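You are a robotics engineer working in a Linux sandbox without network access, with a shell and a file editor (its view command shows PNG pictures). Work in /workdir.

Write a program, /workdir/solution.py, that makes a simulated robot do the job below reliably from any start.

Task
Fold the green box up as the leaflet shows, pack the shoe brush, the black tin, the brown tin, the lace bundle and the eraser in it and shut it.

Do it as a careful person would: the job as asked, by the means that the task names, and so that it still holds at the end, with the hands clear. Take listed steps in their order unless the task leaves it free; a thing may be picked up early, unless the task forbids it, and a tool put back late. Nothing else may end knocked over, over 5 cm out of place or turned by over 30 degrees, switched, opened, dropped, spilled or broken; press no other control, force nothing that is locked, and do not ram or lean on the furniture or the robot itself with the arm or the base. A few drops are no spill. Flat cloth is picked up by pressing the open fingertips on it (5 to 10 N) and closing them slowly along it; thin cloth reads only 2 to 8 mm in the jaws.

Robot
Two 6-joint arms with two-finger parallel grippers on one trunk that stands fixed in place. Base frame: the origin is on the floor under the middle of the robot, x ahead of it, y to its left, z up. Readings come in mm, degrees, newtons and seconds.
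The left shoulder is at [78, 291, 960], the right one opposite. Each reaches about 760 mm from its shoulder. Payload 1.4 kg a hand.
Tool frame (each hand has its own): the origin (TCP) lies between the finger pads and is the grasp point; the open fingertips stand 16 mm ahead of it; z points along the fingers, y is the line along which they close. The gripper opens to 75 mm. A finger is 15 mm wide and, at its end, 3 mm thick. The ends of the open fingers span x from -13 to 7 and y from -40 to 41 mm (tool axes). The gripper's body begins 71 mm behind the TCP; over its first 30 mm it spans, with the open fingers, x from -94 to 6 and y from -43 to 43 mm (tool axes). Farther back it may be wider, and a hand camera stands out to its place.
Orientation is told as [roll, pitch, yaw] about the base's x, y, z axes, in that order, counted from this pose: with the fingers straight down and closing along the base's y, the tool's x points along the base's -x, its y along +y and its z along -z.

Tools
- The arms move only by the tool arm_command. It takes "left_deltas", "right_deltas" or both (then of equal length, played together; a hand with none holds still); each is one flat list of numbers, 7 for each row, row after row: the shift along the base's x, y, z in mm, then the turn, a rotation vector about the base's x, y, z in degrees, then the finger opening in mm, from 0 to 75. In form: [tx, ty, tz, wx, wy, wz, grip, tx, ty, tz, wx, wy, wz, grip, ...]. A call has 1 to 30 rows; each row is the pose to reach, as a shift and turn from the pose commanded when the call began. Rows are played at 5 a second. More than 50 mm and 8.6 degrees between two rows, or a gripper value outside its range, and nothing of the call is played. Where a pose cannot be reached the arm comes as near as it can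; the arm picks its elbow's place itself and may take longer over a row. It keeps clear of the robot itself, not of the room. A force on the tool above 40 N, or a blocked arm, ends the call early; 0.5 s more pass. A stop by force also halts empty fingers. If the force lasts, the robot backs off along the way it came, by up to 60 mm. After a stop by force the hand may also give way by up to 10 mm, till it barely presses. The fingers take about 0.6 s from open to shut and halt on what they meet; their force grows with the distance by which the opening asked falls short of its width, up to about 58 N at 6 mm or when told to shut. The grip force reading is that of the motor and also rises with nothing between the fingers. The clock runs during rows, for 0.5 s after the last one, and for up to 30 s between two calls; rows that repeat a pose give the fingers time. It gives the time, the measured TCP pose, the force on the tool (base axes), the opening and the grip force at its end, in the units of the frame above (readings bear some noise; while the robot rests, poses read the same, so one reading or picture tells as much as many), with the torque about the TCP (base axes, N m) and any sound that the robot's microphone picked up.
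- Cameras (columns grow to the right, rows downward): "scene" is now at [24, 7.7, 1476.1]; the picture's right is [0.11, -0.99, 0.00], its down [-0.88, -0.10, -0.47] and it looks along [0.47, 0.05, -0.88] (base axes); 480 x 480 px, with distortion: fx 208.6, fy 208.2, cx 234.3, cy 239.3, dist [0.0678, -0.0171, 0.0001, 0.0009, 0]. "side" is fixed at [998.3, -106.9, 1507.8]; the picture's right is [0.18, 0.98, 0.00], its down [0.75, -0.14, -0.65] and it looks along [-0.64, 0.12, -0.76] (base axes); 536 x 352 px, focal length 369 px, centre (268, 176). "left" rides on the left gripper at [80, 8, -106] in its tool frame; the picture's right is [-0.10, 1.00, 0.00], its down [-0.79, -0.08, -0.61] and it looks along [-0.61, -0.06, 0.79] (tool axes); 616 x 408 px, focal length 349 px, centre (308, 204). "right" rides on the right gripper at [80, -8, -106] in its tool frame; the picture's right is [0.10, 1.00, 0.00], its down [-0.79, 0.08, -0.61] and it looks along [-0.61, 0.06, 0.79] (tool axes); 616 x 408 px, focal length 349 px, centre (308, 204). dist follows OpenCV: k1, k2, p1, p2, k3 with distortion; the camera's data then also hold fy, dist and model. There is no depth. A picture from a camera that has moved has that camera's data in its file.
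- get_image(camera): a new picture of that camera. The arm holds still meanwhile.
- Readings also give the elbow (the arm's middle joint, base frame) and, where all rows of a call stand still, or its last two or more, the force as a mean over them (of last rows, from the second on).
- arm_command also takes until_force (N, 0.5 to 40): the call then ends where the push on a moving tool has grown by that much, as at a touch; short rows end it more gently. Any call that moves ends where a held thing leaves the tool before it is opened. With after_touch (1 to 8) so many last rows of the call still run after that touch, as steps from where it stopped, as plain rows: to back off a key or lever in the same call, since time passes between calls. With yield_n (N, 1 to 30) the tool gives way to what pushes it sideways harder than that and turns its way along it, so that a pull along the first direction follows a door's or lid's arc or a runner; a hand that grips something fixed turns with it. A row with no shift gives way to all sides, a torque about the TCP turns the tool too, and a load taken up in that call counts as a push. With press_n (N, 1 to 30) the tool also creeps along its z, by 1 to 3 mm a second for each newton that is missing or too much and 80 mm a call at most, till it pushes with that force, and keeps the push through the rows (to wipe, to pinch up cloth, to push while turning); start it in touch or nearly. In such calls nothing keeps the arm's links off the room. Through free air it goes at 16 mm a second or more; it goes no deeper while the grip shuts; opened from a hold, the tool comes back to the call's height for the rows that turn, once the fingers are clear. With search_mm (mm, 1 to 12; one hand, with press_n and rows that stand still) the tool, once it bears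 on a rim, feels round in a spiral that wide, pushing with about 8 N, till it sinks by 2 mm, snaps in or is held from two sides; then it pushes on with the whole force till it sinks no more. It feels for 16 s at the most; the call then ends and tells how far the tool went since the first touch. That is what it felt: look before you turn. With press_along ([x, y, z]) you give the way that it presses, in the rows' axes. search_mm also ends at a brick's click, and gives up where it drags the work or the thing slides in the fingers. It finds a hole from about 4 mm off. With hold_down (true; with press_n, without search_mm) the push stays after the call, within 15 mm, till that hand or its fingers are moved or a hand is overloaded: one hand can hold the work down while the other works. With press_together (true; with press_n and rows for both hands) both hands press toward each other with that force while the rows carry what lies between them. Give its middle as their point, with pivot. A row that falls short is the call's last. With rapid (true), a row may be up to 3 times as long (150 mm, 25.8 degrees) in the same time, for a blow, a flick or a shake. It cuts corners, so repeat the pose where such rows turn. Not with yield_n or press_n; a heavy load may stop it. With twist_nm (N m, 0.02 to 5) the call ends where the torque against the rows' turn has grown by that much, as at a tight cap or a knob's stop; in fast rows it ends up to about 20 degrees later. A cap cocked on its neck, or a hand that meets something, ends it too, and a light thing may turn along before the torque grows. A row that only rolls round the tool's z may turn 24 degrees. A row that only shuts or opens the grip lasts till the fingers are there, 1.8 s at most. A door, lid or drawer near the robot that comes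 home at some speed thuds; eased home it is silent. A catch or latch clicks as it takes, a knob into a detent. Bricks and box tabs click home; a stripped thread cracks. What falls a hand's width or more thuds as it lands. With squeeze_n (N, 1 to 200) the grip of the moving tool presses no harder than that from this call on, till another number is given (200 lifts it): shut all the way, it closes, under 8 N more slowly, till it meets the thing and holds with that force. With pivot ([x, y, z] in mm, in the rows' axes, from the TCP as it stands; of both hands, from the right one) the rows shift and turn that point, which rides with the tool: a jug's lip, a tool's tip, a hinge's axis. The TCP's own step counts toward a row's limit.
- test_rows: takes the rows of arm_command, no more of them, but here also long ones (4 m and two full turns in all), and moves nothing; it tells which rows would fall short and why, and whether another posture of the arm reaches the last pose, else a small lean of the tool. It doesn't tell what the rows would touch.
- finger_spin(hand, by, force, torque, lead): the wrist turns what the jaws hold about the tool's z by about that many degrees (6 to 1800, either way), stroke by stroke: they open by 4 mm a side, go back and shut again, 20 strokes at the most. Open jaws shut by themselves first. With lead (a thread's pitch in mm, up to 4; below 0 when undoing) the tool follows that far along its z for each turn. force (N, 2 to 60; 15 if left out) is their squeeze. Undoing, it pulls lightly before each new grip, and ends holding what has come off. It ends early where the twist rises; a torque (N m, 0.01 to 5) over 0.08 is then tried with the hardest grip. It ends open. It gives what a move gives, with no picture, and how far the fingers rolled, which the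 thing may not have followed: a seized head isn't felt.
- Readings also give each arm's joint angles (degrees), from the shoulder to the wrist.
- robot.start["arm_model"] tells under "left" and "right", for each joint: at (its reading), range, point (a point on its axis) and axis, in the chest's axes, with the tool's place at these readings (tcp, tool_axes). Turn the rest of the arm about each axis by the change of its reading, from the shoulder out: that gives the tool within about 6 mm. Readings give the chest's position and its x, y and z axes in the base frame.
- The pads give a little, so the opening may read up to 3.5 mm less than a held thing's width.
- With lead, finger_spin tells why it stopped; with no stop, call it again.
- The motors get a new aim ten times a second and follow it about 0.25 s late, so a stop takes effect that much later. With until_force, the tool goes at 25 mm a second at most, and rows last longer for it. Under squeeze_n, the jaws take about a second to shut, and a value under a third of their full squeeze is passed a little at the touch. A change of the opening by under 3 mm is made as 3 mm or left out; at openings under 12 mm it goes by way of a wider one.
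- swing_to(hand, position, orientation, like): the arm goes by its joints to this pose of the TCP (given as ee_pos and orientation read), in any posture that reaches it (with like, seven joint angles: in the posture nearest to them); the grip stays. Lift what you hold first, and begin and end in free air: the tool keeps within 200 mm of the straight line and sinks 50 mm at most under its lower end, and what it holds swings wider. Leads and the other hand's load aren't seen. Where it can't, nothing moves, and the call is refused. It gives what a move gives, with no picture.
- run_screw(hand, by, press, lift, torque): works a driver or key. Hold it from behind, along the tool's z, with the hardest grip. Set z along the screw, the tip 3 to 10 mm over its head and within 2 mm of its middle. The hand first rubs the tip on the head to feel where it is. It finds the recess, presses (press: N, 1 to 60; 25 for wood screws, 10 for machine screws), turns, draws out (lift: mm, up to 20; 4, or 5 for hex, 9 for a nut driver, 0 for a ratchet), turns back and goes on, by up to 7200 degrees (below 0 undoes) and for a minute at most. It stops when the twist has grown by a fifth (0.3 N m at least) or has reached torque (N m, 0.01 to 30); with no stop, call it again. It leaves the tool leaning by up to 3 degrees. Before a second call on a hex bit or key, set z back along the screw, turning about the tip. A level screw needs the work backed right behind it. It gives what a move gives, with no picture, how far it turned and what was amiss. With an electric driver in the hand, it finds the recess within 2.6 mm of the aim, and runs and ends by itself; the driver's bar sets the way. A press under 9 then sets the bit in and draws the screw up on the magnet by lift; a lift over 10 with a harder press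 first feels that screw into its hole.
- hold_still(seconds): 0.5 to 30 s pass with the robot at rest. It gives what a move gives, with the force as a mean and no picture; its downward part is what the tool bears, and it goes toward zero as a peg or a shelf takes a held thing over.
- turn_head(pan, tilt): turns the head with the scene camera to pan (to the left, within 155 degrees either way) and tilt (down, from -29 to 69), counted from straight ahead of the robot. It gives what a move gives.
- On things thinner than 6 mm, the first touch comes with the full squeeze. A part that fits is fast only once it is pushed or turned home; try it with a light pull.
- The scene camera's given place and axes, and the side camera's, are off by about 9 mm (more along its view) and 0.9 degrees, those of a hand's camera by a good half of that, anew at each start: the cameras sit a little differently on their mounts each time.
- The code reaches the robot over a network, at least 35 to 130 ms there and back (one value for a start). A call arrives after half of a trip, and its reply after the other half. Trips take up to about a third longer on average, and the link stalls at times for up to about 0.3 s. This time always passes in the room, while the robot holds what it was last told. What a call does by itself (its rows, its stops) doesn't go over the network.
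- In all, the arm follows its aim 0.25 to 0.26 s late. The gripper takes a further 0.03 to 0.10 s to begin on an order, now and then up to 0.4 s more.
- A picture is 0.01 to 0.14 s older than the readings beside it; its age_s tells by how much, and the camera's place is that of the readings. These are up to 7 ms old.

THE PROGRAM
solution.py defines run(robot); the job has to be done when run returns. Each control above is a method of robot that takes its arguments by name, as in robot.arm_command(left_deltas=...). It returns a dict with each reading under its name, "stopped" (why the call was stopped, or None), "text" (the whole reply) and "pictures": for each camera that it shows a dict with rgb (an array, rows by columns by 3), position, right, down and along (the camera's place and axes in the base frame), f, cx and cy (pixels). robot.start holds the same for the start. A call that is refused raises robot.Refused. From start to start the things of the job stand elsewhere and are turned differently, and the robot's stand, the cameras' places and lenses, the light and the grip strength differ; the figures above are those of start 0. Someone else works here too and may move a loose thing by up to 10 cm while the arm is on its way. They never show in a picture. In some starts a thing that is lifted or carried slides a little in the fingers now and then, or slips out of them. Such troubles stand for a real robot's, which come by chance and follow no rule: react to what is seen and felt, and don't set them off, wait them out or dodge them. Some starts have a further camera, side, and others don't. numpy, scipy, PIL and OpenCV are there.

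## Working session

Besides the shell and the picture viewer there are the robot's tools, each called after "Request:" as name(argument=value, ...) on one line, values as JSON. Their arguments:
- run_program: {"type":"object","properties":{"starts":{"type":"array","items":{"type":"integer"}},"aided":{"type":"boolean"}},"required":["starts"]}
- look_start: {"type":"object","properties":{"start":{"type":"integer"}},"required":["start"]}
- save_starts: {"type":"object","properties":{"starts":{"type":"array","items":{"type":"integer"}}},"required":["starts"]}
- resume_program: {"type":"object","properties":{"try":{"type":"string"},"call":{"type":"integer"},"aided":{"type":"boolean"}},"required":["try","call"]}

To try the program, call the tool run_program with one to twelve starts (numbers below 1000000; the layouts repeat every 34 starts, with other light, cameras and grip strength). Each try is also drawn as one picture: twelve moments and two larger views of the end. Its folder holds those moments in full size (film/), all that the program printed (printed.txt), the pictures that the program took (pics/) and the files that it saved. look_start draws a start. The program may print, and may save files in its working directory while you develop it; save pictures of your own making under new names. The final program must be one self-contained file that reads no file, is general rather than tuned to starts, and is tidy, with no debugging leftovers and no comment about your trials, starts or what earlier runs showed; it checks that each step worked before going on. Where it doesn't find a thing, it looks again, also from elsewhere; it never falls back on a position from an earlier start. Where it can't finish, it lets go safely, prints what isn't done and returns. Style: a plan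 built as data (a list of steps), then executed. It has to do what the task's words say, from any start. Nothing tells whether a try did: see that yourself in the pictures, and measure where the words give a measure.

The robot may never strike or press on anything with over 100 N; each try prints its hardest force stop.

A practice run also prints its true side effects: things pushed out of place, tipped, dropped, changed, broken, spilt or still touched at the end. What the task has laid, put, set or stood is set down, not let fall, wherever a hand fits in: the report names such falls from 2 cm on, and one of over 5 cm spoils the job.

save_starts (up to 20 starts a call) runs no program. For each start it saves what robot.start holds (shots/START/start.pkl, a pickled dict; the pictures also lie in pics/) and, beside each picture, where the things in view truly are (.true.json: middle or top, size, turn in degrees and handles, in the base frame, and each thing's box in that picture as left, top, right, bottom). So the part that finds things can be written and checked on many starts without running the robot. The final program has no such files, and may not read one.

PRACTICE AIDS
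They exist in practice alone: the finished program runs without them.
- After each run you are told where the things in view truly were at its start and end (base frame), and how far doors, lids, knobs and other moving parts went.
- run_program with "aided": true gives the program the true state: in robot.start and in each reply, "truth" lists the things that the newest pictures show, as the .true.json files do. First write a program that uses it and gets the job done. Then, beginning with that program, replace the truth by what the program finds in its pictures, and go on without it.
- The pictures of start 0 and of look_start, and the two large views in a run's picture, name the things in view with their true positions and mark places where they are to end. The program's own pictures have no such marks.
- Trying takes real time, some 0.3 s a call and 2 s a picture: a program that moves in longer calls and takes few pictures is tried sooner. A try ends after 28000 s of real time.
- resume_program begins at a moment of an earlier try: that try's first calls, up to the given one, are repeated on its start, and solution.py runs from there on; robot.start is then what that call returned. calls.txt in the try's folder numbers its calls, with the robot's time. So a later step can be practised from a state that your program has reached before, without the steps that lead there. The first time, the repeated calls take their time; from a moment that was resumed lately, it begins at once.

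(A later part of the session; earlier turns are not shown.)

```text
truly, at the start (base frame, mm): green box middle [450.0, -56.0, 741.0], turned 8.0 degrees; shoe brush middle [464.0, -441.0, 760.0], turned -104.0 degrees; green box inside top [450.0, -54.0, 743.0], turned 8.0 degrees; black tin middle [567.0, -421.0, 759.0], turned -104.0 degrees; brown tin middle [545.0, -508.0, 759.0], turned -104.0 degrees; lace bundle middle [377.0, -377.0, 758.0], turned -104.0 degrees; eraser middle [353.0, -472.0, 759.0], turned -104.0 degrees; green box left side middle [323.0, -74.0, 741.0], turned to 0.0 degrees (shut 90.0, open 0.0); green box left back ear middle [307.0, 42.0, 741.0], turned to 0.0 degrees (shut 90.0, open 0.0); green box left front ear middle [340.0, -190.0, 741.0], turned to -0.0 degrees (shut 90.0, open 0.0); green box back wall middle [434.0, 61.0, 741.0], turned to -0.0 degrees (shut 90.0, open 0.0); green box left lid wing middle [301.0, 160.0, 741.0], turned to 0.0 degrees (shut 90.0, open 0.0); yellow right-foot shoe last middle [90.0, -798.0, 1074.0], turned 99.0 degrees; green box front wall middle [467.0, -173.0, 741.0], turned to -0.0 degrees (shut 90.0, open 0.0); green box lid middle [418.0, 173.0, 741.0], turned to 0.0 degrees (shut 90.0, open 0.0); green box wall top middle [471.0, -203.0, 741.0], turned to -0.0 degrees (shut 90.0, open 0.0)
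truly, at the end (base frame, mm): green box middle [468.0, 50.0, 741.0], turned -23.0 degrees; shoe brush middle [476.0, 3.0, 754.0], turned 156.0 degrees; green box inside top [468.0, 51.0, 743.0], turned -23.0 degrees; black tin middle [530.0, 57.0, 753.0], turned -117.0 degrees; brown tin middle [466.0, 84.0, 753.0], turned -9.0 degrees; lace bundle middle [421.0, 105.0, 752.0], turned -115.0 degrees; eraser middle [393.0, 37.0, 753.0], turned -25.0 degrees; goods board middle [459.0, -439.0, 744.0], turned -104.0 degrees; green box left back ear middle [437.0, 159.0, 767.0], turned to 89.5 degrees (shut 90.0, open 0.0); green box wall top middle [432.0, -32.0, 795.0], turned to 88.9 degrees (shut 90.0, open 0.0)
truly, parts that move: green box left side turns from 90 (shut) to 0 (open) degrees: 0 at the start, 0 to 155.8 on the way, 91.3 at the end; green box left back ear turns from 90 (shut) to 0 (open) degrees: 0 at the start, -60.9 to 147.8 on the way, 89.5 at the end; green box left front ear turns from 90 (shut) to 0 (open) degrees: -0 at the start, -60.9 to 145.6 on the way, 89.6 at the end; green box back wall turns from 90 (shut) to 0 (open) degrees: -0 at the start, -1.2 to 87.6 on the way, 87.6 at the end; green box left lid wing turns from 90 (shut) to 0 (open) degrees: 0 at the start, 0 to 157.7 on the way, 92.9 at the end; green box front wall turns from 90 (shut) to 0 (open) degrees: -0 at the start, -0 to 90.5 on the way, 89.5 at the end; green box lid turns from 90 (shut) to 0 (open) degrees: 0 at the start, -1.2 to 92.8 on the way, 92.8 at the end; green box wall top turns from 90 (shut) to 0 (open) degrees: -0 at the start, -0.2 to 98.6 on the way, 88.9 at the end
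finished t=1743 real=3126

start 29: the program ran to its end; ended at 2174 s after 1052 calls; force stops 0; side effects: none; picture: runs/083_start29/film.png
truly, at the start (base frame, mm): green box middle [271.0, 227.0, 741.0], turned 37.0 degrees; shoe brush middle [533.0, 28.0, 760.0], turned -40.0 degrees; green box inside top [270.0, 228.0, 743.0], turned 37.0 degrees; black tin middle [560.0, 130.0, 759.0], turned -40.0 degrees; brown tin middle [629.0, 72.0, 759.0], turned -40.0 degrees; lace bundle middle [438.0, -23.0, 758.0], turned -40.0 degrees; eraser middle [514.0, -86.0, 759.0], turned -40.0 degrees; green box right side middle [373.0, 303.0, 741.0], turned to 0.0 degrees (shut 90.0, open 0.0); green box front wall middle [341.0, 132.0, 741.0], turned to -0.0 degrees (shut 90.0, open 0.0); yellow left-foot shoe last middle [430.0, -627.0, 1074.0], turned 141.0 degrees; yellow right-foot shoe last middle [522.0, -536.0, 1074.0], turned 144.0 degrees; green box right front ear middle [443.0, 209.0, 741.0], turned to -0.0 degrees (shut 90.0, open 0.0); green box wall top middle [359.0, 108.0, 741.0], turned to -0.0 degrees (shut 90.0, open 0.0); green box back wall middle [200.0, 322.0, 741.0], turned to -0.0 degrees (shut 90.0, open 0.0); green box right back ear middle [303.0, 398.0, 741.0], turned to 0.0 degrees (shut 90.0, open 0.0); green box inner wall middle [377.0, 84.0, 741.0], turned to -0.0 degrees (shut 90.0, open 0.0)
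truly, at the end (base frame, mm): green box middle [333.0, 160.0, 741.0], turned -35.0 degrees; shoe brush middle [297.0, 139.0, 754.0], turned 146.0 degrees; green box inside top [334.0, 161.0, 743.0], turned -35.0 degrees; black tin middle [306.0, 215.0, 753.0], turned 47.0 degrees; brown tin middle [357.0, 180.0, 753.0], turned 64.0 degrees; lace bundle middle [407.0, 149.0, 752.0], turned 57.0 degrees; eraser middle [364.0, 93.0, 753.0], turned 55.0 degrees; yellow left-foot shoe last middle [430.0, -627.0, 1074.0], turned 141.0 degrees; yellow right-foot shoe last middle [522.0, -536.0, 1074.0], turned 144.0 degrees; green box left back ear middle [326.0, 273.0, 767.0], turned to 89.5 degrees (shut 90.0, open 0.0); green box left lid wing middle [257.0, 218.0, 772.0], turned to 94.0 degrees (shut 90.0, open 0.0); green box left side middle [251.0, 218.0, 768.0], turned to 91.4 degrees (shut 90.0, open 0.0); box leaflet middle [514.0, 452.0, 873.0], turned -41.0 degrees; yellow duster middle [264.0, 701.0, 756.0], its own corners [[302.0, 807.0, 741.0], [363.0, 709.0, 741.0], [342.0, 637.0, 771.0], [182.0, 625.0, 741.0]], 36% lying open; green box back wall middle [386.0, 235.0, 768.0], turned to 87.7 degrees (shut 90.0, open 0.0); green box lid middle [337.0, 166.0, 793.0], turned to 93.5 degrees (shut 90.0, open 0.0)
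truly, parts that move: green box right side turns from 90 (shut) to 0 (open) degrees: 0 at the start, 0 to 147.4 on the way, 89.6 at the end; green box front wall turns from 90 (shut) to 0 (open) degrees: -0 at the start, -2.3 to 91.3 on the way, 89.5 at the end; green box right front ear turns from 90 (shut) to 0 (open) degrees: -0 at the start, -30.2 to 148 on the way, 89.6 at the end; green box wall top turns from 90 (shut) to 0 (open) degrees: -0 at the start, -0.2 to 97.6 on the way, 90.8 at the end; green box back wall turns from 90 (shut) to 0 (open) degrees: -0 at the start, -0.9 to 87.7 on the way, 87.7 at the end; green box right back ear turns from 90 (shut) to 0 (open) degrees: 0 at the start, -30.1 to 145.7 on the way, 89.5 at the end; green box inner wall turns from 90 (shut) to 0 (open) degrees: -0 at the start, -0.1 to 109.4 on the way, 88.4 at the end; green box right lid wing turns from 90 (shut) to 0 (open) degrees: 0 at the start, 0 to 157.8 on the way, 93.4 at the end
finished t=2174 real=3820

start 6: the program ran to its end; ended at 2442 s after 1258 calls; force stops 0; side effects: none; picture: runs/083_start6/film.png
truly, at the start (base frame, mm): green box middle [277.0, 279.0, 741.0], turned 46.0 degrees; shoe brush middle [518.0, -6.0, 760.0], turned -65.0 degrees; green box inside top [276.0, 280.0, 743.0], turned 46.0 degrees; black tin middle [586.0, 74.0, 759.0], turned -65.0 degrees; brown tin middle [623.0, -7.0, 759.0], turned -65.0 degrees; lace bundle middle [411.0, -12.0, 758.0], turned -65.0 degrees; eraser middle [452.0, -101.0, 759.0], turned -65.0 degrees; green box front wall middle [363.0, 197.0, 741.0], turned to -0.0 degrees (shut 90.0, open 0.0); green box wall top middle [384.0, 176.0, 741.0], turned to -0.0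 degrees (shut 90.0, open 0.0); green box inner wall middle [405.0, 156.0, 741.0], turned to -0.0 degrees (shut 90.0, open 0.0); green box left front ear middle [274.0, 105.0, 741.0], turned to -0.0 degrees (shut 90.0, open 0.0); green box right front ear middle [451.0, 289.0, 741.0], turned to -0.0 degrees (shut 90.0, open 0.0); green box left side middle [189.0, 186.0, 741.0], turned to 0.0 degrees (shut 90.0, open 0.0); green box right side middle [366.0, 371.0, 741.0], turned to 0.0 degrees (shut 90.0, open 0.0); goods board middle [514.0, -8.0, 744.0], turned -65.0 degrees; green box back wall middle [192.0, 360.0, 741.0], turned to -0.0 degrees (shut 90.0, open 0.0)
truly, at the end (base frame, mm): green box middle [418.0, 199.0, 741.0], turned -4.0 degrees; shoe brush middle [424.0, 167.0, 754.0], turned -3.0 degrees; green box inside top [418.0, 201.0, 743.0], turned -4.0 degrees; black tin middle [463.0, 232.0, 753.0], turned -65.0 degrees; brown tin middle [399.0, 215.0, 753.0], turned 37.0 degrees; lace bundle middle [350.0, 244.0, 752.0], turned 86.0 degrees; eraser middle [333.0, 162.0, 753.0], turned 1.0 degrees; green box wall top middle [413.0, 111.0, 795.0], turned to 88.6 degrees (shut 90.0, open 0.0); green box lid flap middle [413.0, 119.0, 793.0], turned to 91.4 degrees (shut 90.0, open 0.0); green box front wall middle [412.0, 107.0, 768.0], turned to 89.5 degrees (shut 90.0, open 0.0); green box inner wall middle [413.0, 114.0, 769.0], turned to 90.6 degrees (shut 90.0, open 0.0); green box left front ear middle [340.0, 115.0, 768.0], turned to 89.6 degrees (shut 90.0, open 0.0); goods board middle [514.0, -8.0, 744.0], turned -65.0 degrees; green box right front ear middle [485.0, 106.0, 768.0], turned to 89.6 degrees (shut 90.0, open 0.0); green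 box lid middle [419.0, 207.0, 805.0], turned to 85.9 degrees (shut 90.0, open 0.0); green box left lid wing middle [321.0, 207.0, 785.0], turned to 87.9 degrees (shut 90.0, open 0.0)
truly, parts that move: green box front wall turns from 90 (shut) to 0 (open) degrees: -0 at the start, -10.9 to 91.3 on the way, 89.5 at the end; green box wall top turns from 90 (shut) to 0 (open) degrees: -0 at the start, -0 to 89.7 on the way, 88.6 at the end; green box inner wall turns from 90 (shut) to 0 (open) degrees: -0 at the start, -0 to 110.6 on the way, 90.6 at the end; green box left front ear turns from 90 (shut) to 0 (open) degrees: -0 at the start, -28.7 to 144.3 on the way, 89.6 at the end; green box right front ear turns from 90 (shut) to 0 (open) degrees: -0 at the start, -70.7 to 145.4 on the way, 89.6 at the end; green box left side turns from 90 (shut) to 0 (open) degrees: 0 at the start, 0 to 147.1 on the way, 89.3 at the end; green box right side turns from 90 (shut) to 0 (open) degrees: 0 at the start, 0 to 158.6 on the way, 89.2 at the end; green box back wall turns from 90 (shut) to 0 (open) degrees: -0 at the start, -0.7 to 87.1 on the way, 87.1 at the end
finished t=2442 real=4203

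start 26: the program ran to its end; ended at 2261 s after 1131 calls; force stops 0; side effects: kit box roll is still touched; kit box lid is still touched; picture: runs/083_start26/film.png
truly, at the start (base frame, mm): green box middle [324.0, 155.0, 741.0], turned 67.0 degrees; shoe brush middle [550.0, -111.0, 760.0], turned 133.0 degrees; green box inside top [323.0, 156.0, 743.0], turned 67.0 degrees; black tin middle [512.0, -209.0, 759.0], turned 133.0 degrees; brown tin middle [450.0, -143.0, 759.0], turned 133.0 degrees; lace bundle middle [650.0, -71.0, 758.0], turned 133.0 degrees; eraser middle [582.0, 0.0, 759.0], turned 133.0 degrees; green box left front ear middle [382.0, -8.0, 741.0], turned to -0.0 degrees (shut 90.0, open 0.0); green box left side middle [274.0, 38.0, 741.0], turned to 0.0 degrees (shut 90.0, open 0.0); green box front wall middle [433.0, 109.0, 741.0], turned to -0.0 degrees (shut 90.0, open 0.0); green box back wall middle [216.0, 202.0, 741.0], turned to -0.0 degrees (shut 90.0, open 0.0); green box wall top middle [461.0, 97.0, 741.0], turned to -0.0 degrees (shut 90.0, open 0.0); green box left back ear middle [166.0, 84.0, 741.0], turned to 0.0 degrees (shut 90.0, open 0.0); green box inner wall middle [488.0, 86.0, 741.0], turned to -0.0 degrees (shut 90.0, open 0.0); green box right side middle [375.0, 273.0, 741.0], turned to 0.0 degrees (shut 90.0, open 0.0); goods board middle [553.0, -107.0, 744.0], turned 133.0 degrees
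truly, at the end (base frame, mm): green box middle [376.0, 164.0, 741.0], turned 7.0 degrees; shoe brush middle [402.0, 128.0, 754.0], turned -172.0 degrees; green box inside top [376.0, 165.0, 743.0], turned 7.0 degrees; black tin middle [431.0, 199.0, 753.0], turned 134.0 degrees; brown tin middle [349.0, 189.0, 753.0], turned -165.0 degrees; lace bundle middle [297.0, 173.0, 752.0], turned -82.0 degrees; eraser middle [318.0, 101.0, 753.0], turned 100.0 degrees; green box right front ear middle [459.0, 85.0, 768.0], turned to 89.6 degrees (shut 90.0, open 0.0); green box lid flap middle [376.0, 162.0, 932.0], turned to 67.6 degrees (shut 90.0, open 0.0); green box left lid wing middle [274.0, 198.0, 855.0], turned to 88.9 degrees (shut 90.0, open 0.0); green box lid middle [368.0, 230.0, 863.0], turned to 56.6 degrees (shut 90.0, open 0.0); green box wall top middle [388.0, 76.0, 795.0], turned to 88.0 degrees (shut 90.0, open 0.0); green box front wall middle [388.0, 73.0, 768.0], turned to 89.5 degrees (shut 90.0, open 0.0); green box inner wall middle [387.0, 80.0, 769.0], turned to 91.2 degrees (shut 90.0, open 0.0); green box right side middle [476.0, 177.0, 768.0], turned to 90.9 degrees (shut 90.0, open 0.0); green box left side middle [275.0, 151.0, 768.0], turned to 89.1 degrees (shut 90.0, open 0.0)
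truly, parts that move: green box left front ear turns from 90 (shut) to 0 (open) degrees: -0 at the start, -29.5 to 146.7 on the way, 89.6 at the end; green box left side turns from 90 (shut) to 0 (open) degrees: 0 at the start, 0 to 147.3 on the way, 89.1 at the end; green box front wall turns from 90 (shut) to 0 (open) degrees: -0 at the start, -6.9 to 90.5 on the way, 89.5 at the end; green box back wall turns from 90 (shut) to 0 (open) degrees: -0 at the start, -1.5 to 78.8 on the way, 51.9 at the end; green box wall top turns from 90 (shut) to 0 (open) degrees: -0 at the start, -1.2 to 98.4 on the way, 88 at the end; green box left back ear turns from 90 (shut) to 0 (open) degrees: 0 at the start, -29.5 to 146.8 on the way, 87.3 at the end; green box inner wall turns from 90 (shut) to 0 (open) degrees: -0 at the start, -1.2 to 110.6 on the way, 91.2 at the end; green box right side turns from 90 (shut) to 0 (open) degrees: 0 at the start, 0 to 151.7 on the way, 90.9 at the end
crash at 20 t=2261 real=4201

start 30: the program ran to its end; ended at 1773 s after 852 calls; force stops 0; side effects: none; picture: runs/083_start30/film.png
truly, at the start (base frame, mm): green box middle [315.0, 129.0, 741.0], turned 47.0 degrees; shoe brush middle [538.0, -125.0, 760.0], turned -52.0 degrees; green box inside top [313.0, 130.0, 743.0], turned 47.0 degrees; black tin middle [585.0, -31.0, 759.0], turned -52.0 degrees; brown tin middle [640.0, -101.0, 759.0], turned -52.0 degrees; lace bundle middle [435.0, -155.0, 758.0], turned -52.0 degrees; eraser middle [495.0, -232.0, 759.0], turned -52.0 degrees; green box front wall middle [401.0, 49.0, 741.0], turned to -0.0 degrees (shut 90.0, open 0.0); green box left side middle [228.0, 35.0, 741.0], turned to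 0.0 degrees (shut 90.0, open 0.0); green box wall top middle [423.0, 29.0, 741.0], turned to -0.0 degrees (shut 90.0, open 0.0); green box back wall middle [228.0, 209.0, 741.0], turned to -0.0 degrees (shut 90.0, open 0.0); green box right side middle [401.0, 223.0, 741.0], turned to 0.0 degrees (shut 90.0, open 0.0); green box left front ear middle [314.0, -45.0, 741.0], turned to -0.0 degrees (shut 90.0, open 0.0); green box inner wall middle [445.0, 9.0, 741.0], turned to -0.0 degrees (shut 90.0, open 0.0); green box right front ear middle [488.0, 143.0, 741.0], turned to -0.0 degrees (shut 90.0, open 0.0); green box left back ear middle [141.0, 115.0, 741.0], turned to 0.0 degrees (shut 90.0, open 0.0)
truly, at the end (base frame, mm): green box middle [376.0, 124.0, 741.0], turned 13.0 degrees; shoe brush middle [407.0, 95.0, 754.0], turned 13.0 degrees; green box inside top [376.0, 126.0, 743.0], turned 13.0 degrees; black tin middle [419.0, 170.0, 753.0], turned -7.0 degrees; brown tin middle [358.0, 157.0, 753.0], turned -61.0 degrees; lace bundle middle [299.0, 153.0, 752.0], turned -77.0 degrees; eraser middle [322.0, 77.0, 753.0], turned 13.0 degrees; yellow duster middle [299.0, 595.0, 756.0], its own corners [[337.0, 701.0, 741.0], [398.0, 603.0, 741.0], [378.0, 531.0, 771.0], [217.0, 519.0, 741.0]], 36% lying open; green box left back ear middle [286.0, 195.0, 768.0], turned to 89.5 degrees (shut 90.0, open 0.0); red flannel middle [115.0, 689.0, 758.0], its own corners [[39.0, 687.0, 741.0], [137.0, 632.0, 741.0], [243.0, 711.0, 741.0], [76.0, 807.0, 741.0]], 35% lying open; green box back wall middle [356.0, 215.0, 768.0], turned to 87.6 degrees (shut 90.0, open 0.0); box leaflet middle [525.0, 358.0, 873.0], turned -47.0 degrees; green box right back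 ear middle [427.0, 227.0, 768.0], turned to 89.5 degrees (shut 90.0, open 0.0); yellow right-foot shoe last middle [557.0, -642.0, 1074.0], turned 144.0 degrees; green box lid middle [375.0, 131.0, 795.0], turned to 91.8 degrees (shut 90.0, open 0.0); green box left lid wing middle [282.0, 107.0, 775.0], turned to 92.8 degrees (shut 90.0, open 0.0)
truly, parts that move: green box front wall turns from 90 (shut) to 0 (open) degrees: -0 at the start, -7.3 to 90.6 on the way, 89.5 at the end; green box left side turns from 90 (shut) to 0 (open) degrees: 0 at the start, 0 to 147.9 on the way, 89.6 at the end; green box wall top turns from 90 (shut) to 0 (open) degrees: -0 at the start, -0 to 98.5 on the way, 89.6 at the end; green box back wall turns from 90 (shut) to 0 (open) degrees: -0 at the start, -0.4 to 87.6 on the way, 87.6 at the end; green box right side turns from 90 (shut) to 0 (open) degrees: 0 at the start, 0 to 155.5 on the way, 89.9 at the end; green box left front ear turns from 90 (shut) to 0 (open) degrees: -0 at the start, -32.4 to 145.8 on the way, 89.6 at the end; green box inner wall turns from 90 (shut) to 0 (open) degrees: -0 at the start, -0 to 105.6 on the way, 89.7 at the end; green box right front ear turns from 90 (shut) to 0 (open) degrees: -0 at the start, -59.3 to 146.1 on the way, 89.6 at the end
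finished t=1773 real=3157

start 33: the program ran to its end; ended at 2216 s after 1078 calls; force stops 0; side effects: none; picture: runs/083_start33/film.png
truly, at the start (base frame, mm): green box middle [287.0, 140.0, 741.0], turned 52.0 degrees; shoe brush middle [558.0, -110.0, 760.0], turned -40.0 degrees; green box inside top [286.0, 141.0, 743.0], turned 52.0 degrees; black tin middle [584.0, -9.0, 759.0], turned -40.0 degrees; brown tin middle [653.0, -66.0, 759.0], turned -40.0 degrees; lace bundle middle [463.0, -162.0, 758.0], turned -40.0 degrees; eraser middle [538.0, -224.0, 759.0], turned -40.0 degrees; green box left side middle [208.0, 39.0, 741.0], turned to 0.0 degrees (shut 90.0, open 0.0); green box left front ear middle [301.0, -33.0, 741.0], turned to -0.0 degrees (shut 90.0, open 0.0); green box front wall middle [380.0, 68.0, 741.0], turned to -0.0 degrees (shut 90.0, open 0.0); green box wall top middle [404.0, 49.0, 741.0], turned to -0.0 degrees (shut 90.0, open 0.0); green box left back ear middle [116.0, 112.0, 741.0], turned to 0.0 degrees (shut 90.0, open 0.0); green box back wall middle [194.0, 213.0, 741.0], turned to -0.0 degrees (shut 90.0, open 0.0); green box inner wall middle [427.0, 31.0, 741.0], turned to -0.0 degrees (shut 90.0, open 0.0); yellow right-foot shoe last middle [522.0, -607.0, 1074.0], turned 144.0 degrees; green box right side middle [366.0, 242.0, 741.0], turned to 0.0 degrees (shut 90.0, open 0.0)
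truly, at the end (base frame, mm): green box middle [397.0, 85.0, 741.0], turned -36.0 degrees; shoe brush middle [394.0, 47.0, 754.0], turned -36.0 degrees; green box inside top [398.0, 86.0, 743.0], turned -36.0 degrees; black tin middle [460.0, 85.0, 753.0], turned -23.0 degrees; brown tin middle [410.0, 121.0, 753.0], turned -124.0 degrees; lace bundle middle [347.0, 151.0, 752.0], turned -126.0 degrees; eraser middle [322.0, 93.0, 753.0], turned -36.0 degrees; yellow duster middle [264.0, 631.0, 756.0], its own corners [[302.0, 736.0, 741.0], [363.0, 638.0, 741.0], [342.0, 567.0, 771.0], [182.0, 555.0, 741.0]], 36% lying open; green box left lid wing middle [373.0, 218.0, 868.0], turned to 89.6 degrees (shut 90.0, open 0.0); yellow right-foot shoe last middle [522.0, -607.0, 1074.0], turned 144.0 degrees; yellow left-foot shoe last middle [430.0, -698.0, 1074.0], turned 141.0 degrees; box leaflet middle [546.0, 372.0, 873.0], turned -37.0 degrees; green box lid flap middle [446.0, 152.0, 959.0], turned to 67.1 degrees (shut 90.0, open 0.0); red flannel middle [80.0, 725.0, 758.0], its own corners [[3.0, 722.0, 741.0], [101.0, 668.0, 741.0], [207.0, 746.0, 741.0], [40.0, 842.0, 741.0]], 35% lying open; green box left back ear middle [391.0, 198.0, 767.0], turned to 89.0 degrees (shut 90.0, open 0.0); green box lid middle [464.0, 178.0, 868.0], turned to 48.0 degrees (shut 90.0, open 0.0)
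truly, parts that move: green box left side turns from 90 (shut) to 0 (open) degrees: 0 at the start, 0 to 147.9 on the way, 91.4 at the end; green box left front ear turns from 90 (shut) to 0 (open) degrees: -0 at the start, -32.4 to 146.6 on the way, 89.6 at the end; green box front wall turns from 90 (shut) to 0 (open) degrees: -0 at the start, -3 to 90.8 on the way, 89.5 at the end; green box wall top turns from 90 (shut) to 0 (open) degrees: -0 at the start, -0.1 to 98.5 on the way, 85.4 at the end; green box left back ear turns from 90 (shut) to 0 (open) degrees: 0 at the start, -15.2 to 150 on the way, 89 at the end; green box back wall turns from 90 (shut) to 0 (open) degrees: -0 at the start, -0.8 to 73.2 on the way, 49.7 at the end; green box inner wall turns from 90 (shut) to 0 (open) degrees: -0 at the start, -0 to 101.2 on the way, 93.8 at the end; green box right side turns from 90 (shut) to 0 (open) degrees: 0 at the start, 0 to 154.7 on the way, 91.4 at the end
stopped at 20: could not shut the lid t=2216 real=3872
```

```bash
cd /workdir; for n in 8 14 30 29; do echo "== $n"; sed -n '/^20 shut/,$p' runs/083_start$n/log.txt | grep -v spot | sed 's/np.float64//g' | cut -c1-150 | head -42; done
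```

```text
== 8
20 shut the lid #863 t=1886 real=3263 cpu=247 rows=5324
  #869 see 0.93 p289 ~0.9 ~0.8 [339. 252. -77.] e [ 1. -1. -1.] tuck=76-2 lw=94+2 rw=93-2 
  shift [ -21. -112.   46.]
  go l27 [carrying, right, 40, 15, 1] None
  #877 see 0.83 p293 [339. 252. -77.] e [ 2.  0. -1.] rfe=90-9 
    #879 l lag [-0.   2.7  1.7] g30.3
    #882 l lag [1.5 0.6 3.7] g2.1 [320. 145. -32.] right=89
    #884 l lag [-3.   0.8  0.7] g30.0
    #886 l lag [-1.4 -0.1 -1.4] g30.0
  #891 see 0.82 p300 [320. 145. -32.] e [ 2. -3. -1.] rfe=90-8 
  go l24 [shutting, 50, -1, 15, -5] (array([101.5, -60. ]), 499)
  #898 see 0.85 p303 [320. 145. -32.] e [ 0. -2. -1.] rfe=90-8 
    #902 l lag [-0.4  0.9  1.1] g75.0
    #905 l lag [1.1 2.9 3.2] g75.0 lid=64
    #909 l lag [-0.2  9.2  3.3] g34.8 lid=74 tuck=101
    #911 l lag [-0.3  7.9  5.8] g29.1 lid=89
    #913 l lag [ 6.8 -2.4  2.1] g53.4 [314. 137. -36.] lid=93 tuck=87
    #915 l lag [ 6.7 -2.8  1.6] g53.4
    #918 l lag [-0.7  0.3 -0.3] g53.7
  #925 see 0.93 p313 ~1.2 ~1.2 [314. 137. -36.] e [-0. -1. -0.] lid=93-2 
== 14
20 shut the lid #800 t=1630 real=2940 cpu=193 rows=4734
  #806 see 0.93 p256 ~0.8 ~1.5 [510.  -1. -24.] e [-2.  2.  0.] tuck=73+1 lw=94-0 rfe=90-8 
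  shift [-35.  53.   0.]
  go l30 [carrying, left, 0, 0, -1] None
  #814 see 0.91 p260 [510.  -1. -24.] e [-1. -1.  0.] rfe=90-8 
    #816 l lag [ 1.2 -0.6  2.6] g29.4
    #819 l lag [1.4 0.3 4. ] g1.9 [473.  52. -24.]
    #821 l lag [ 3.  -0.5  2.8] g30.1
    #823 l lag [-1.1 -1.8 -1.2] g30.1
  #830 see 0.89 p267 [473.  52. -24.] e [-2.  1.  0.] rfe=90-8 
  go l25 [shutting, -50, -1, 15, -5] (array([ 90., -89.]), 330)
  #835 see 0.85 p270 [473.  52. -24.] e [-3.  1.  0.] rfe=90-8 
    #839 l lag [2.3 1.1 0.5] g74.4
    #842 l lag [3.9 3.5 2.1] g74.7 lid=63
    #847 l lag [2.8 8.4 0.9] g34.7 lid=73 tuck=103
    #849 l lag [2.6 7.2 6.3] g29.8 lid=89
    #851 l lag [ 7.8 -9.9  2.6] g54.2 [468.  50. -23.] lid=93 tuck=87
    #853 l lag [ 7.7 -8.6  2.5] g54.2
    #856 l lag [ 2.  -0.8 -3.5] g54.2
  #862 see 0.93 p280 ~1.4 ~1.4 [468.  50. -23.] e [-1.  1. -1.] back=88+2 lid=93-4 rfe=90-8 
== 30
20 shut the lid #790 t=1656 real=2959 cpu=177 rows=4746
  #795 see 0.90 p265 ~1.2 ~1.4 [418.  86.  66.] e [-2.  2.  0.] tuck=75-0 lfe=90-8 lw=93-1 rw=94+2 
  shift [-39.  34. -54.]
  go l30 [carrying, left, 40, 15, 1] None
  #802 see 0.83 p269 [418.  86.  66.] e [-4.  3.  1.] lfe=90-8 rfe=90-10 
    #804 l lag [-1.4  2.  -1.6] g30.1
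    #807 l lag [2.2 1.6 0.5] g2.2 [377. 124.  13.]
    #809 l lag [ 2.6 -1.6  1.5] g30.1
    #811 l lag [-0.3  0.8 -0.9] g30.1
  #817 see 0.91 p276 [377. 124.  13.] e [-3.  2. -0.] lfe=90-8 rfe=90-10 
  go l24 [shutting, -50, -1, 15, -20] (array([ 90., -89.]), 487)
  #822 see 0.91 p279 [377. 124.  13.] e [-4. -0. -0.] lfe=90-8 rfe=90-10 
    #826 l lag [ 1.3 -1.1  1.4] g74.8
    #829 l lag [-2.4  5.2 -2. ] g74.8 lid=62
    #834 l lag [-0.7 11.3  1.1] g34.1 lid=76 tuck=94
    #836 l lag [-0.6  9.5  1. ] g31.2 lid=88 tuck=91
    #838 l lag [  0.9 -13.8   2.1] g54.6 [376. 124.  13.] lid=92 tuck=88
    #840 l lag [  1.  -13.7   1.9] g54.3
    #843 l lag [-0.1 -0.5 -3.4] g54.6
  #849 see 0.90 p289 ~1.8 ~1.8 [376. 124.  13.] e [-4.  2. -0.] back=88+1 lid=92-1 lfe=90-8 lw=93-9 rfe=90-9 
== 29
20 shut the lid #991 t=2055 real=3616 cpu=293 rows=5942
  #996 see 0.90 p348 ~0.9 ~2.0 [ 312.  268. -110.] e [ 2.  1. -1.] tuck=76+1 lw=94+2 rw=94-0 
  shift [  25. -105.   78.]
  go l13 [carrying, right, 40, 15, 1] None
    #1005 l lag [0.4 3.4 3.2] g30.2
    #1008 l lag [2.6 0.9 4.6] g2.2 [338. 166. -33.]
    #1010 l lag [-1.  -1.4  2.2] g30.0
    #1012 l lag [-1.6 -0.2 -1.8] g30.0
  go l24 [shutting, 50, -1, 15, -5] (array([101.5, -60. ]), 499)
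    #1027 l lag [-0.1  1.3  1.9] g74.8
    #1030 l lag [1.  3.8 3.3] g74.8 lid=64
    #1036 l lag [0.7 6.6 4.2] g29.7 lid=73 tuck=119
    #1038 l lag [0.7 4.8 8.4] g29.7 lid=90 tuck=117
    #1040 l lag [ 6.8 -4.3  1.8] g53.7 [333. 160. -35.] lid=94 tuck=86
    #1042 l lag [ 6.8 -3.9  1.8] g53.5
    #1045 l lag [-0.7 -0.9 -1.6] g53.7
  #1050 see 0.94 p372 ~1.4 ~1.4 [333. 160. -35.] e [ 0.  1. -1.] lid=94-3 
```

```bash
cd /workdir; for n in 20 33 7; do echo "== $n"; sed -n '/^20 shut/,$p' runs/083_start$n/log.txt | grep -v 'spot\|miss' | sed 's/np.float64//g' | cut -c1-150 | head -34; done
```

```text
== 20
20 shut the lid #823 t=1724 real=3362 cpu=245 rows=4855
  #828 see 0.85 p274 ~1.1 ~0.7 [384. 121.  10.] e [2. 2. 1.] tuck=64+2 lw=94-1 rw=94-1 
  go l24 [shutting, -50, -1, 15, -20] (array([ 60., -89.]), 487)
    #839 l lag [ 1.5 -1.   1. ] g74.4
    #842 l lag [-1.2  5.6 -0.6] g74.7 lid=64
    #846 l lag [-3.1 11.5  1.3] g33.9 [384. 123.  10.] lid=77 tuck=84
    #848 l lag [ -2.4   9.4 -24.2] g30.0 lid=79
    #852 l lag [-0.1  0.1 -0.7] g74.7 [383. 125.  10.] lid=48 tuck=61
shut the lid: the lid does not follow the fingers
  #857 see 0.83 p286 ~1.1 ~1.2 [383. 125.  10.] e [ 2. -0.  0.] back=50-1 lid=48+1 
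  go l24 [shutting, -50, -1, 15, -5] (array([ 90., -89.]), 487)
    #866 l lag [ 1.2 -0.4  1.2] g74.7 back=50
    #868 l lag [  1.5 -51.1 -28.7] g75.0 lid=56 rw=92
shut the lid: the lid does not follow the fingers
    #870 l lag [-1.3 -1.7 -2.2] g74.7
    #872 l lag [-0.8 -0.6 -1.8] g74.7
    #874 r lag [-0.2  0.9 -0.4] g0.6
    #876 r lag [0.2 2.4 1.6] g0.9
  #881 see 0.87 p298 ~1.4 ~1.6 [383. 125.  11.] e [ 2. -3. -0.] back=50-3 lid=48+3 
  go l15 [shutting, -50, -1, 15, -20] (array([ 90., -89.]), 487)
    #891 l lag [ 0.8 -0.9  0.5] g74.7 lid=48
    #893 l lag [  2.1 -53.3 -28.9] g75.0 [382. 123.  11.] lid=57
shut the lid: the lid does not follow the fingers
    #895 l lag [-1.8 -1.6 -1.6] g74.7
    #897 l lag [-1.3  0.1 -1.9] g74.7 lid=54
    #899 r lag [ 0.7  0.6 -0.1] g0.0
    #901 r lag [3.6 1.2 3. ] g0.0
  #907 see 0.88 p310 ~1.4 ~1.5 [382. 123.  11.] e [ 1. -2.  1.] back=50-3 lid=48+3 
  go l15 [shutting, -50, -1, 15, -5] (array([ 90., -89.]), 487)
    #916 l lag [-1.4 -2.4  3. ] g74.7 lid=48
    #918 l lag [  2.5 -59.1 -26.6] g75.0 [381. 121.  12.] lid=57
shut the lid: the lid does not follow the fingers
    #920 l lag [-1.8 -1.2 -2.8] g74.7
    #922 l lag [ 0.1 -1.7 -0.8] g74.7
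== 33
20 shut the lid #841 t=1789 real=3140 cpu=198 rows=5223
  #846 see 0.86 p286 ~2.5 ~1.7 [439.  99.  65.] e [-2. -6.  1.] tuck=67-3 lw=93+4 rw=93-4 
  shift [-68.   2. -97.]
  go r21 [carrying, left, -40, -15, -1] None
  #854 see 0.82 p290 [439.  99.  65.] e [-8. -2.  1.] 
    #856 r lag [ 6.  -2.8  4.1] g30.3
    #860 r lag [1.2 8.9 3.7] g1.9 [364.  88. -31.] lw=90
    #862 r lag [1.7 5.3 7.2] g30.0 back=36
    #864 r lag [1.3 6.1 3.4] g30.0
  #869 see 0.93 p297 [364.  88. -31.] e [-3. -5.  0.] rfe=90-13 
  go l23 [shutting, 0, -1, 15, -5] (array([101.5, -60. ]), 499)
  #876 see 0.88 p300 [364.  88. -31.] e [-2. -6.  0.] rfe=90-13 
    #880 l lag [-2.3  2.4  0.8] g74.4
    #883 l lag [-1.5  5.4  1.4] g74.4 lid=63
    #887 l lag [-2.7 11.   2.5] g31.8 [367.  92. -31.] lid=77 tuck=84
    #889 l lag [ -3.9   8.4 -24.3] g31.4 lid=79
    #893 l lag [-1.7  1.5 -2.3] g74.7 lid=48 tuck=62
shut the lid: the lid does not follow the fingers
  #900 see 0.86 p308 ~0.8 ~0.9 [369.  94. -30.] e [-3. -5. -0.] lid=48-2 rfe=90-12 
  go l25 [shutting, 0, -1, 15, -20] (array([101.5, -60. ]), 500)
  #906 see 0.85 p311 [369.  94. -30.] e [-1. -6. -0.] rfe=90-12 
    #910 l lag [ 1.3 -1.7  2.8] g74.7
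    #912 l lag [  3.1 -28.5 -23.1] g75.1 [367.  93. -29.] lid=57 right=92 rw=95
shut the lid: the lid does not follow the fingers
    #914 r lag [6.5 1.6 0.1] g0.4 tuck=60 rw=98
    #916 r lag [-2.2 -2.8  1.8] g0.4
  #921 see 0.86 p318 ~1.0 ~1.0 [363.  86. -29.] e [-2. -5. -0.] lid=48-2 rfe=90-12 
  go l25 [shutting, 50, -1, 15, -20] (array([101.5, -60. ]), 499)
  #927 see 0.85 p321 [363.  86. -29.] e [-1. -5. -0.] rfe=90-12 
    #931 l lag [ 1.2 -1.3  2.2] g74.7 [363.  86. -29.] lid=48 rw=93
    #933 l lag [ -0.1 -58.5 -32.7] g75.1 lid=58 rbe=96
shut the lid: the lid does not follow the fingers
    #935 l lag [ 0.1 -4.  -2.5] g74.7 rbe=89
    #937 l lag [ 1.8 -2.1 -1.3] g74.7 lid=53
== 7
20 shut the lid #845 t=1801 real=3330 cpu=363 rows=4804
  #851 see 0.93 p282 ~2.2 ~0.7 [351.  76.  -1.] e [ 4. -3. -1.] tuck=64+1 lfe=90-8 lw=93+1 rfe=90-8 rw=93+1 
  go l22 [shutting, 0, -1, 15, -20] (array([ 90., -89.]), 487)
  #858 see 0.88 p286 [351.  76.  -1.] e [ 5. -4. -1.] lfe=90-8 rfe=90-8 
    #862 l lag [ 3.  -1.7  2.2] g75.0
    #865 l lag [1.8 4.2 1.5] g75.0 lid=64
    #869 l lag [ 0.2 11.6  3.4] g31.5 lid=78 tuck=84
    #871 l lag [ -0.4  11.7 -22.6] g29.9 top=86 inner=93 lid=80 tuck=75
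    #875 l lag [ 2.5 -0.5 -2.3] g74.5 [351.  83.  -2.] lid=49 tuck=55
shut the lid: the lid does not follow the fingers
  #880 see 0.85 p294 ~1.0 ~1.1 [351.  83.  -2.] e [ 3. -3. -0.] lid=49+2 lfe=90-8 
  go l23 [shutting, 0, -1, 15, -5] (array([ 90., -89.]), 487)
  #886 see 0.93 p297 [351.  83.  -2.] e [ 4. -5. -1.] lfe=90-8 
    #890 l lag [ 1.3 -0.3  2.8] g74.5 rbe=86
    #892 l lag [  5.3 -43.9 -32.2] g75.0 [346.  78.   1.] lid=56
shut the lid: the lid does not follow the fingers
    #894 r lag [ 2.6  1.5 -1.4] g0.0
    #896 r lag [-0.1  1.4  1.7] g0.0
  #902 see 0.88 p304 ~0.9 ~1.0 [366.  66.  -1.] e [ 4. -3. -1.] lid=48+2 
  #908 see 0.87 p307 ~1.3 ~0.8 [366.  66.  -1.] e [ 4. -4. -1.] tuck=54-2 lw=94+2 
  shift [ 22.  48. -54.]
  go r30 [carrying, right, -40, 30, 1] None
    #916 r lag [-1.7 -0.5  0.1] g30.1 [366.  66.  -1.] lid=48 left=91 rbe=88
    #919 r lag [ 1.1 -0.8  0.1] g2.1 [385. 114. -54.]
    #921 r lag [-0.   1.5  0.7] g30.1
    #923 r lag [-2.   1.   1.4] g30.1
  go r23 [pinching, tuck, (40, 345), -130, 1, 116, {back: 24}] (array([-101.5,  -30. ]), 280)
    #939 r lag [ 1.7 -1.  -0.2] g30.1 back=50
    #942 r lag [ 0.4 -0.1 -5.9] g2.1 lid=40 tuck=118
    #945 r lag [ 1.9 -0.6 -1. ] g2.1 lid=48 tuck=69
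    #947 r lag [3.4 0.2 0.6] g20.0
    #949 r lag [ 3.2 -0.3  0.2] g20.0
  #956 see 0.86 p329 ~1.3 [386. 114. -54.] e [ 5. -4. -1.] tuck=69+1 
  go l26 [shutting, 50, -1, 15, -20] (array([101.5, -60. ]), 499)
```

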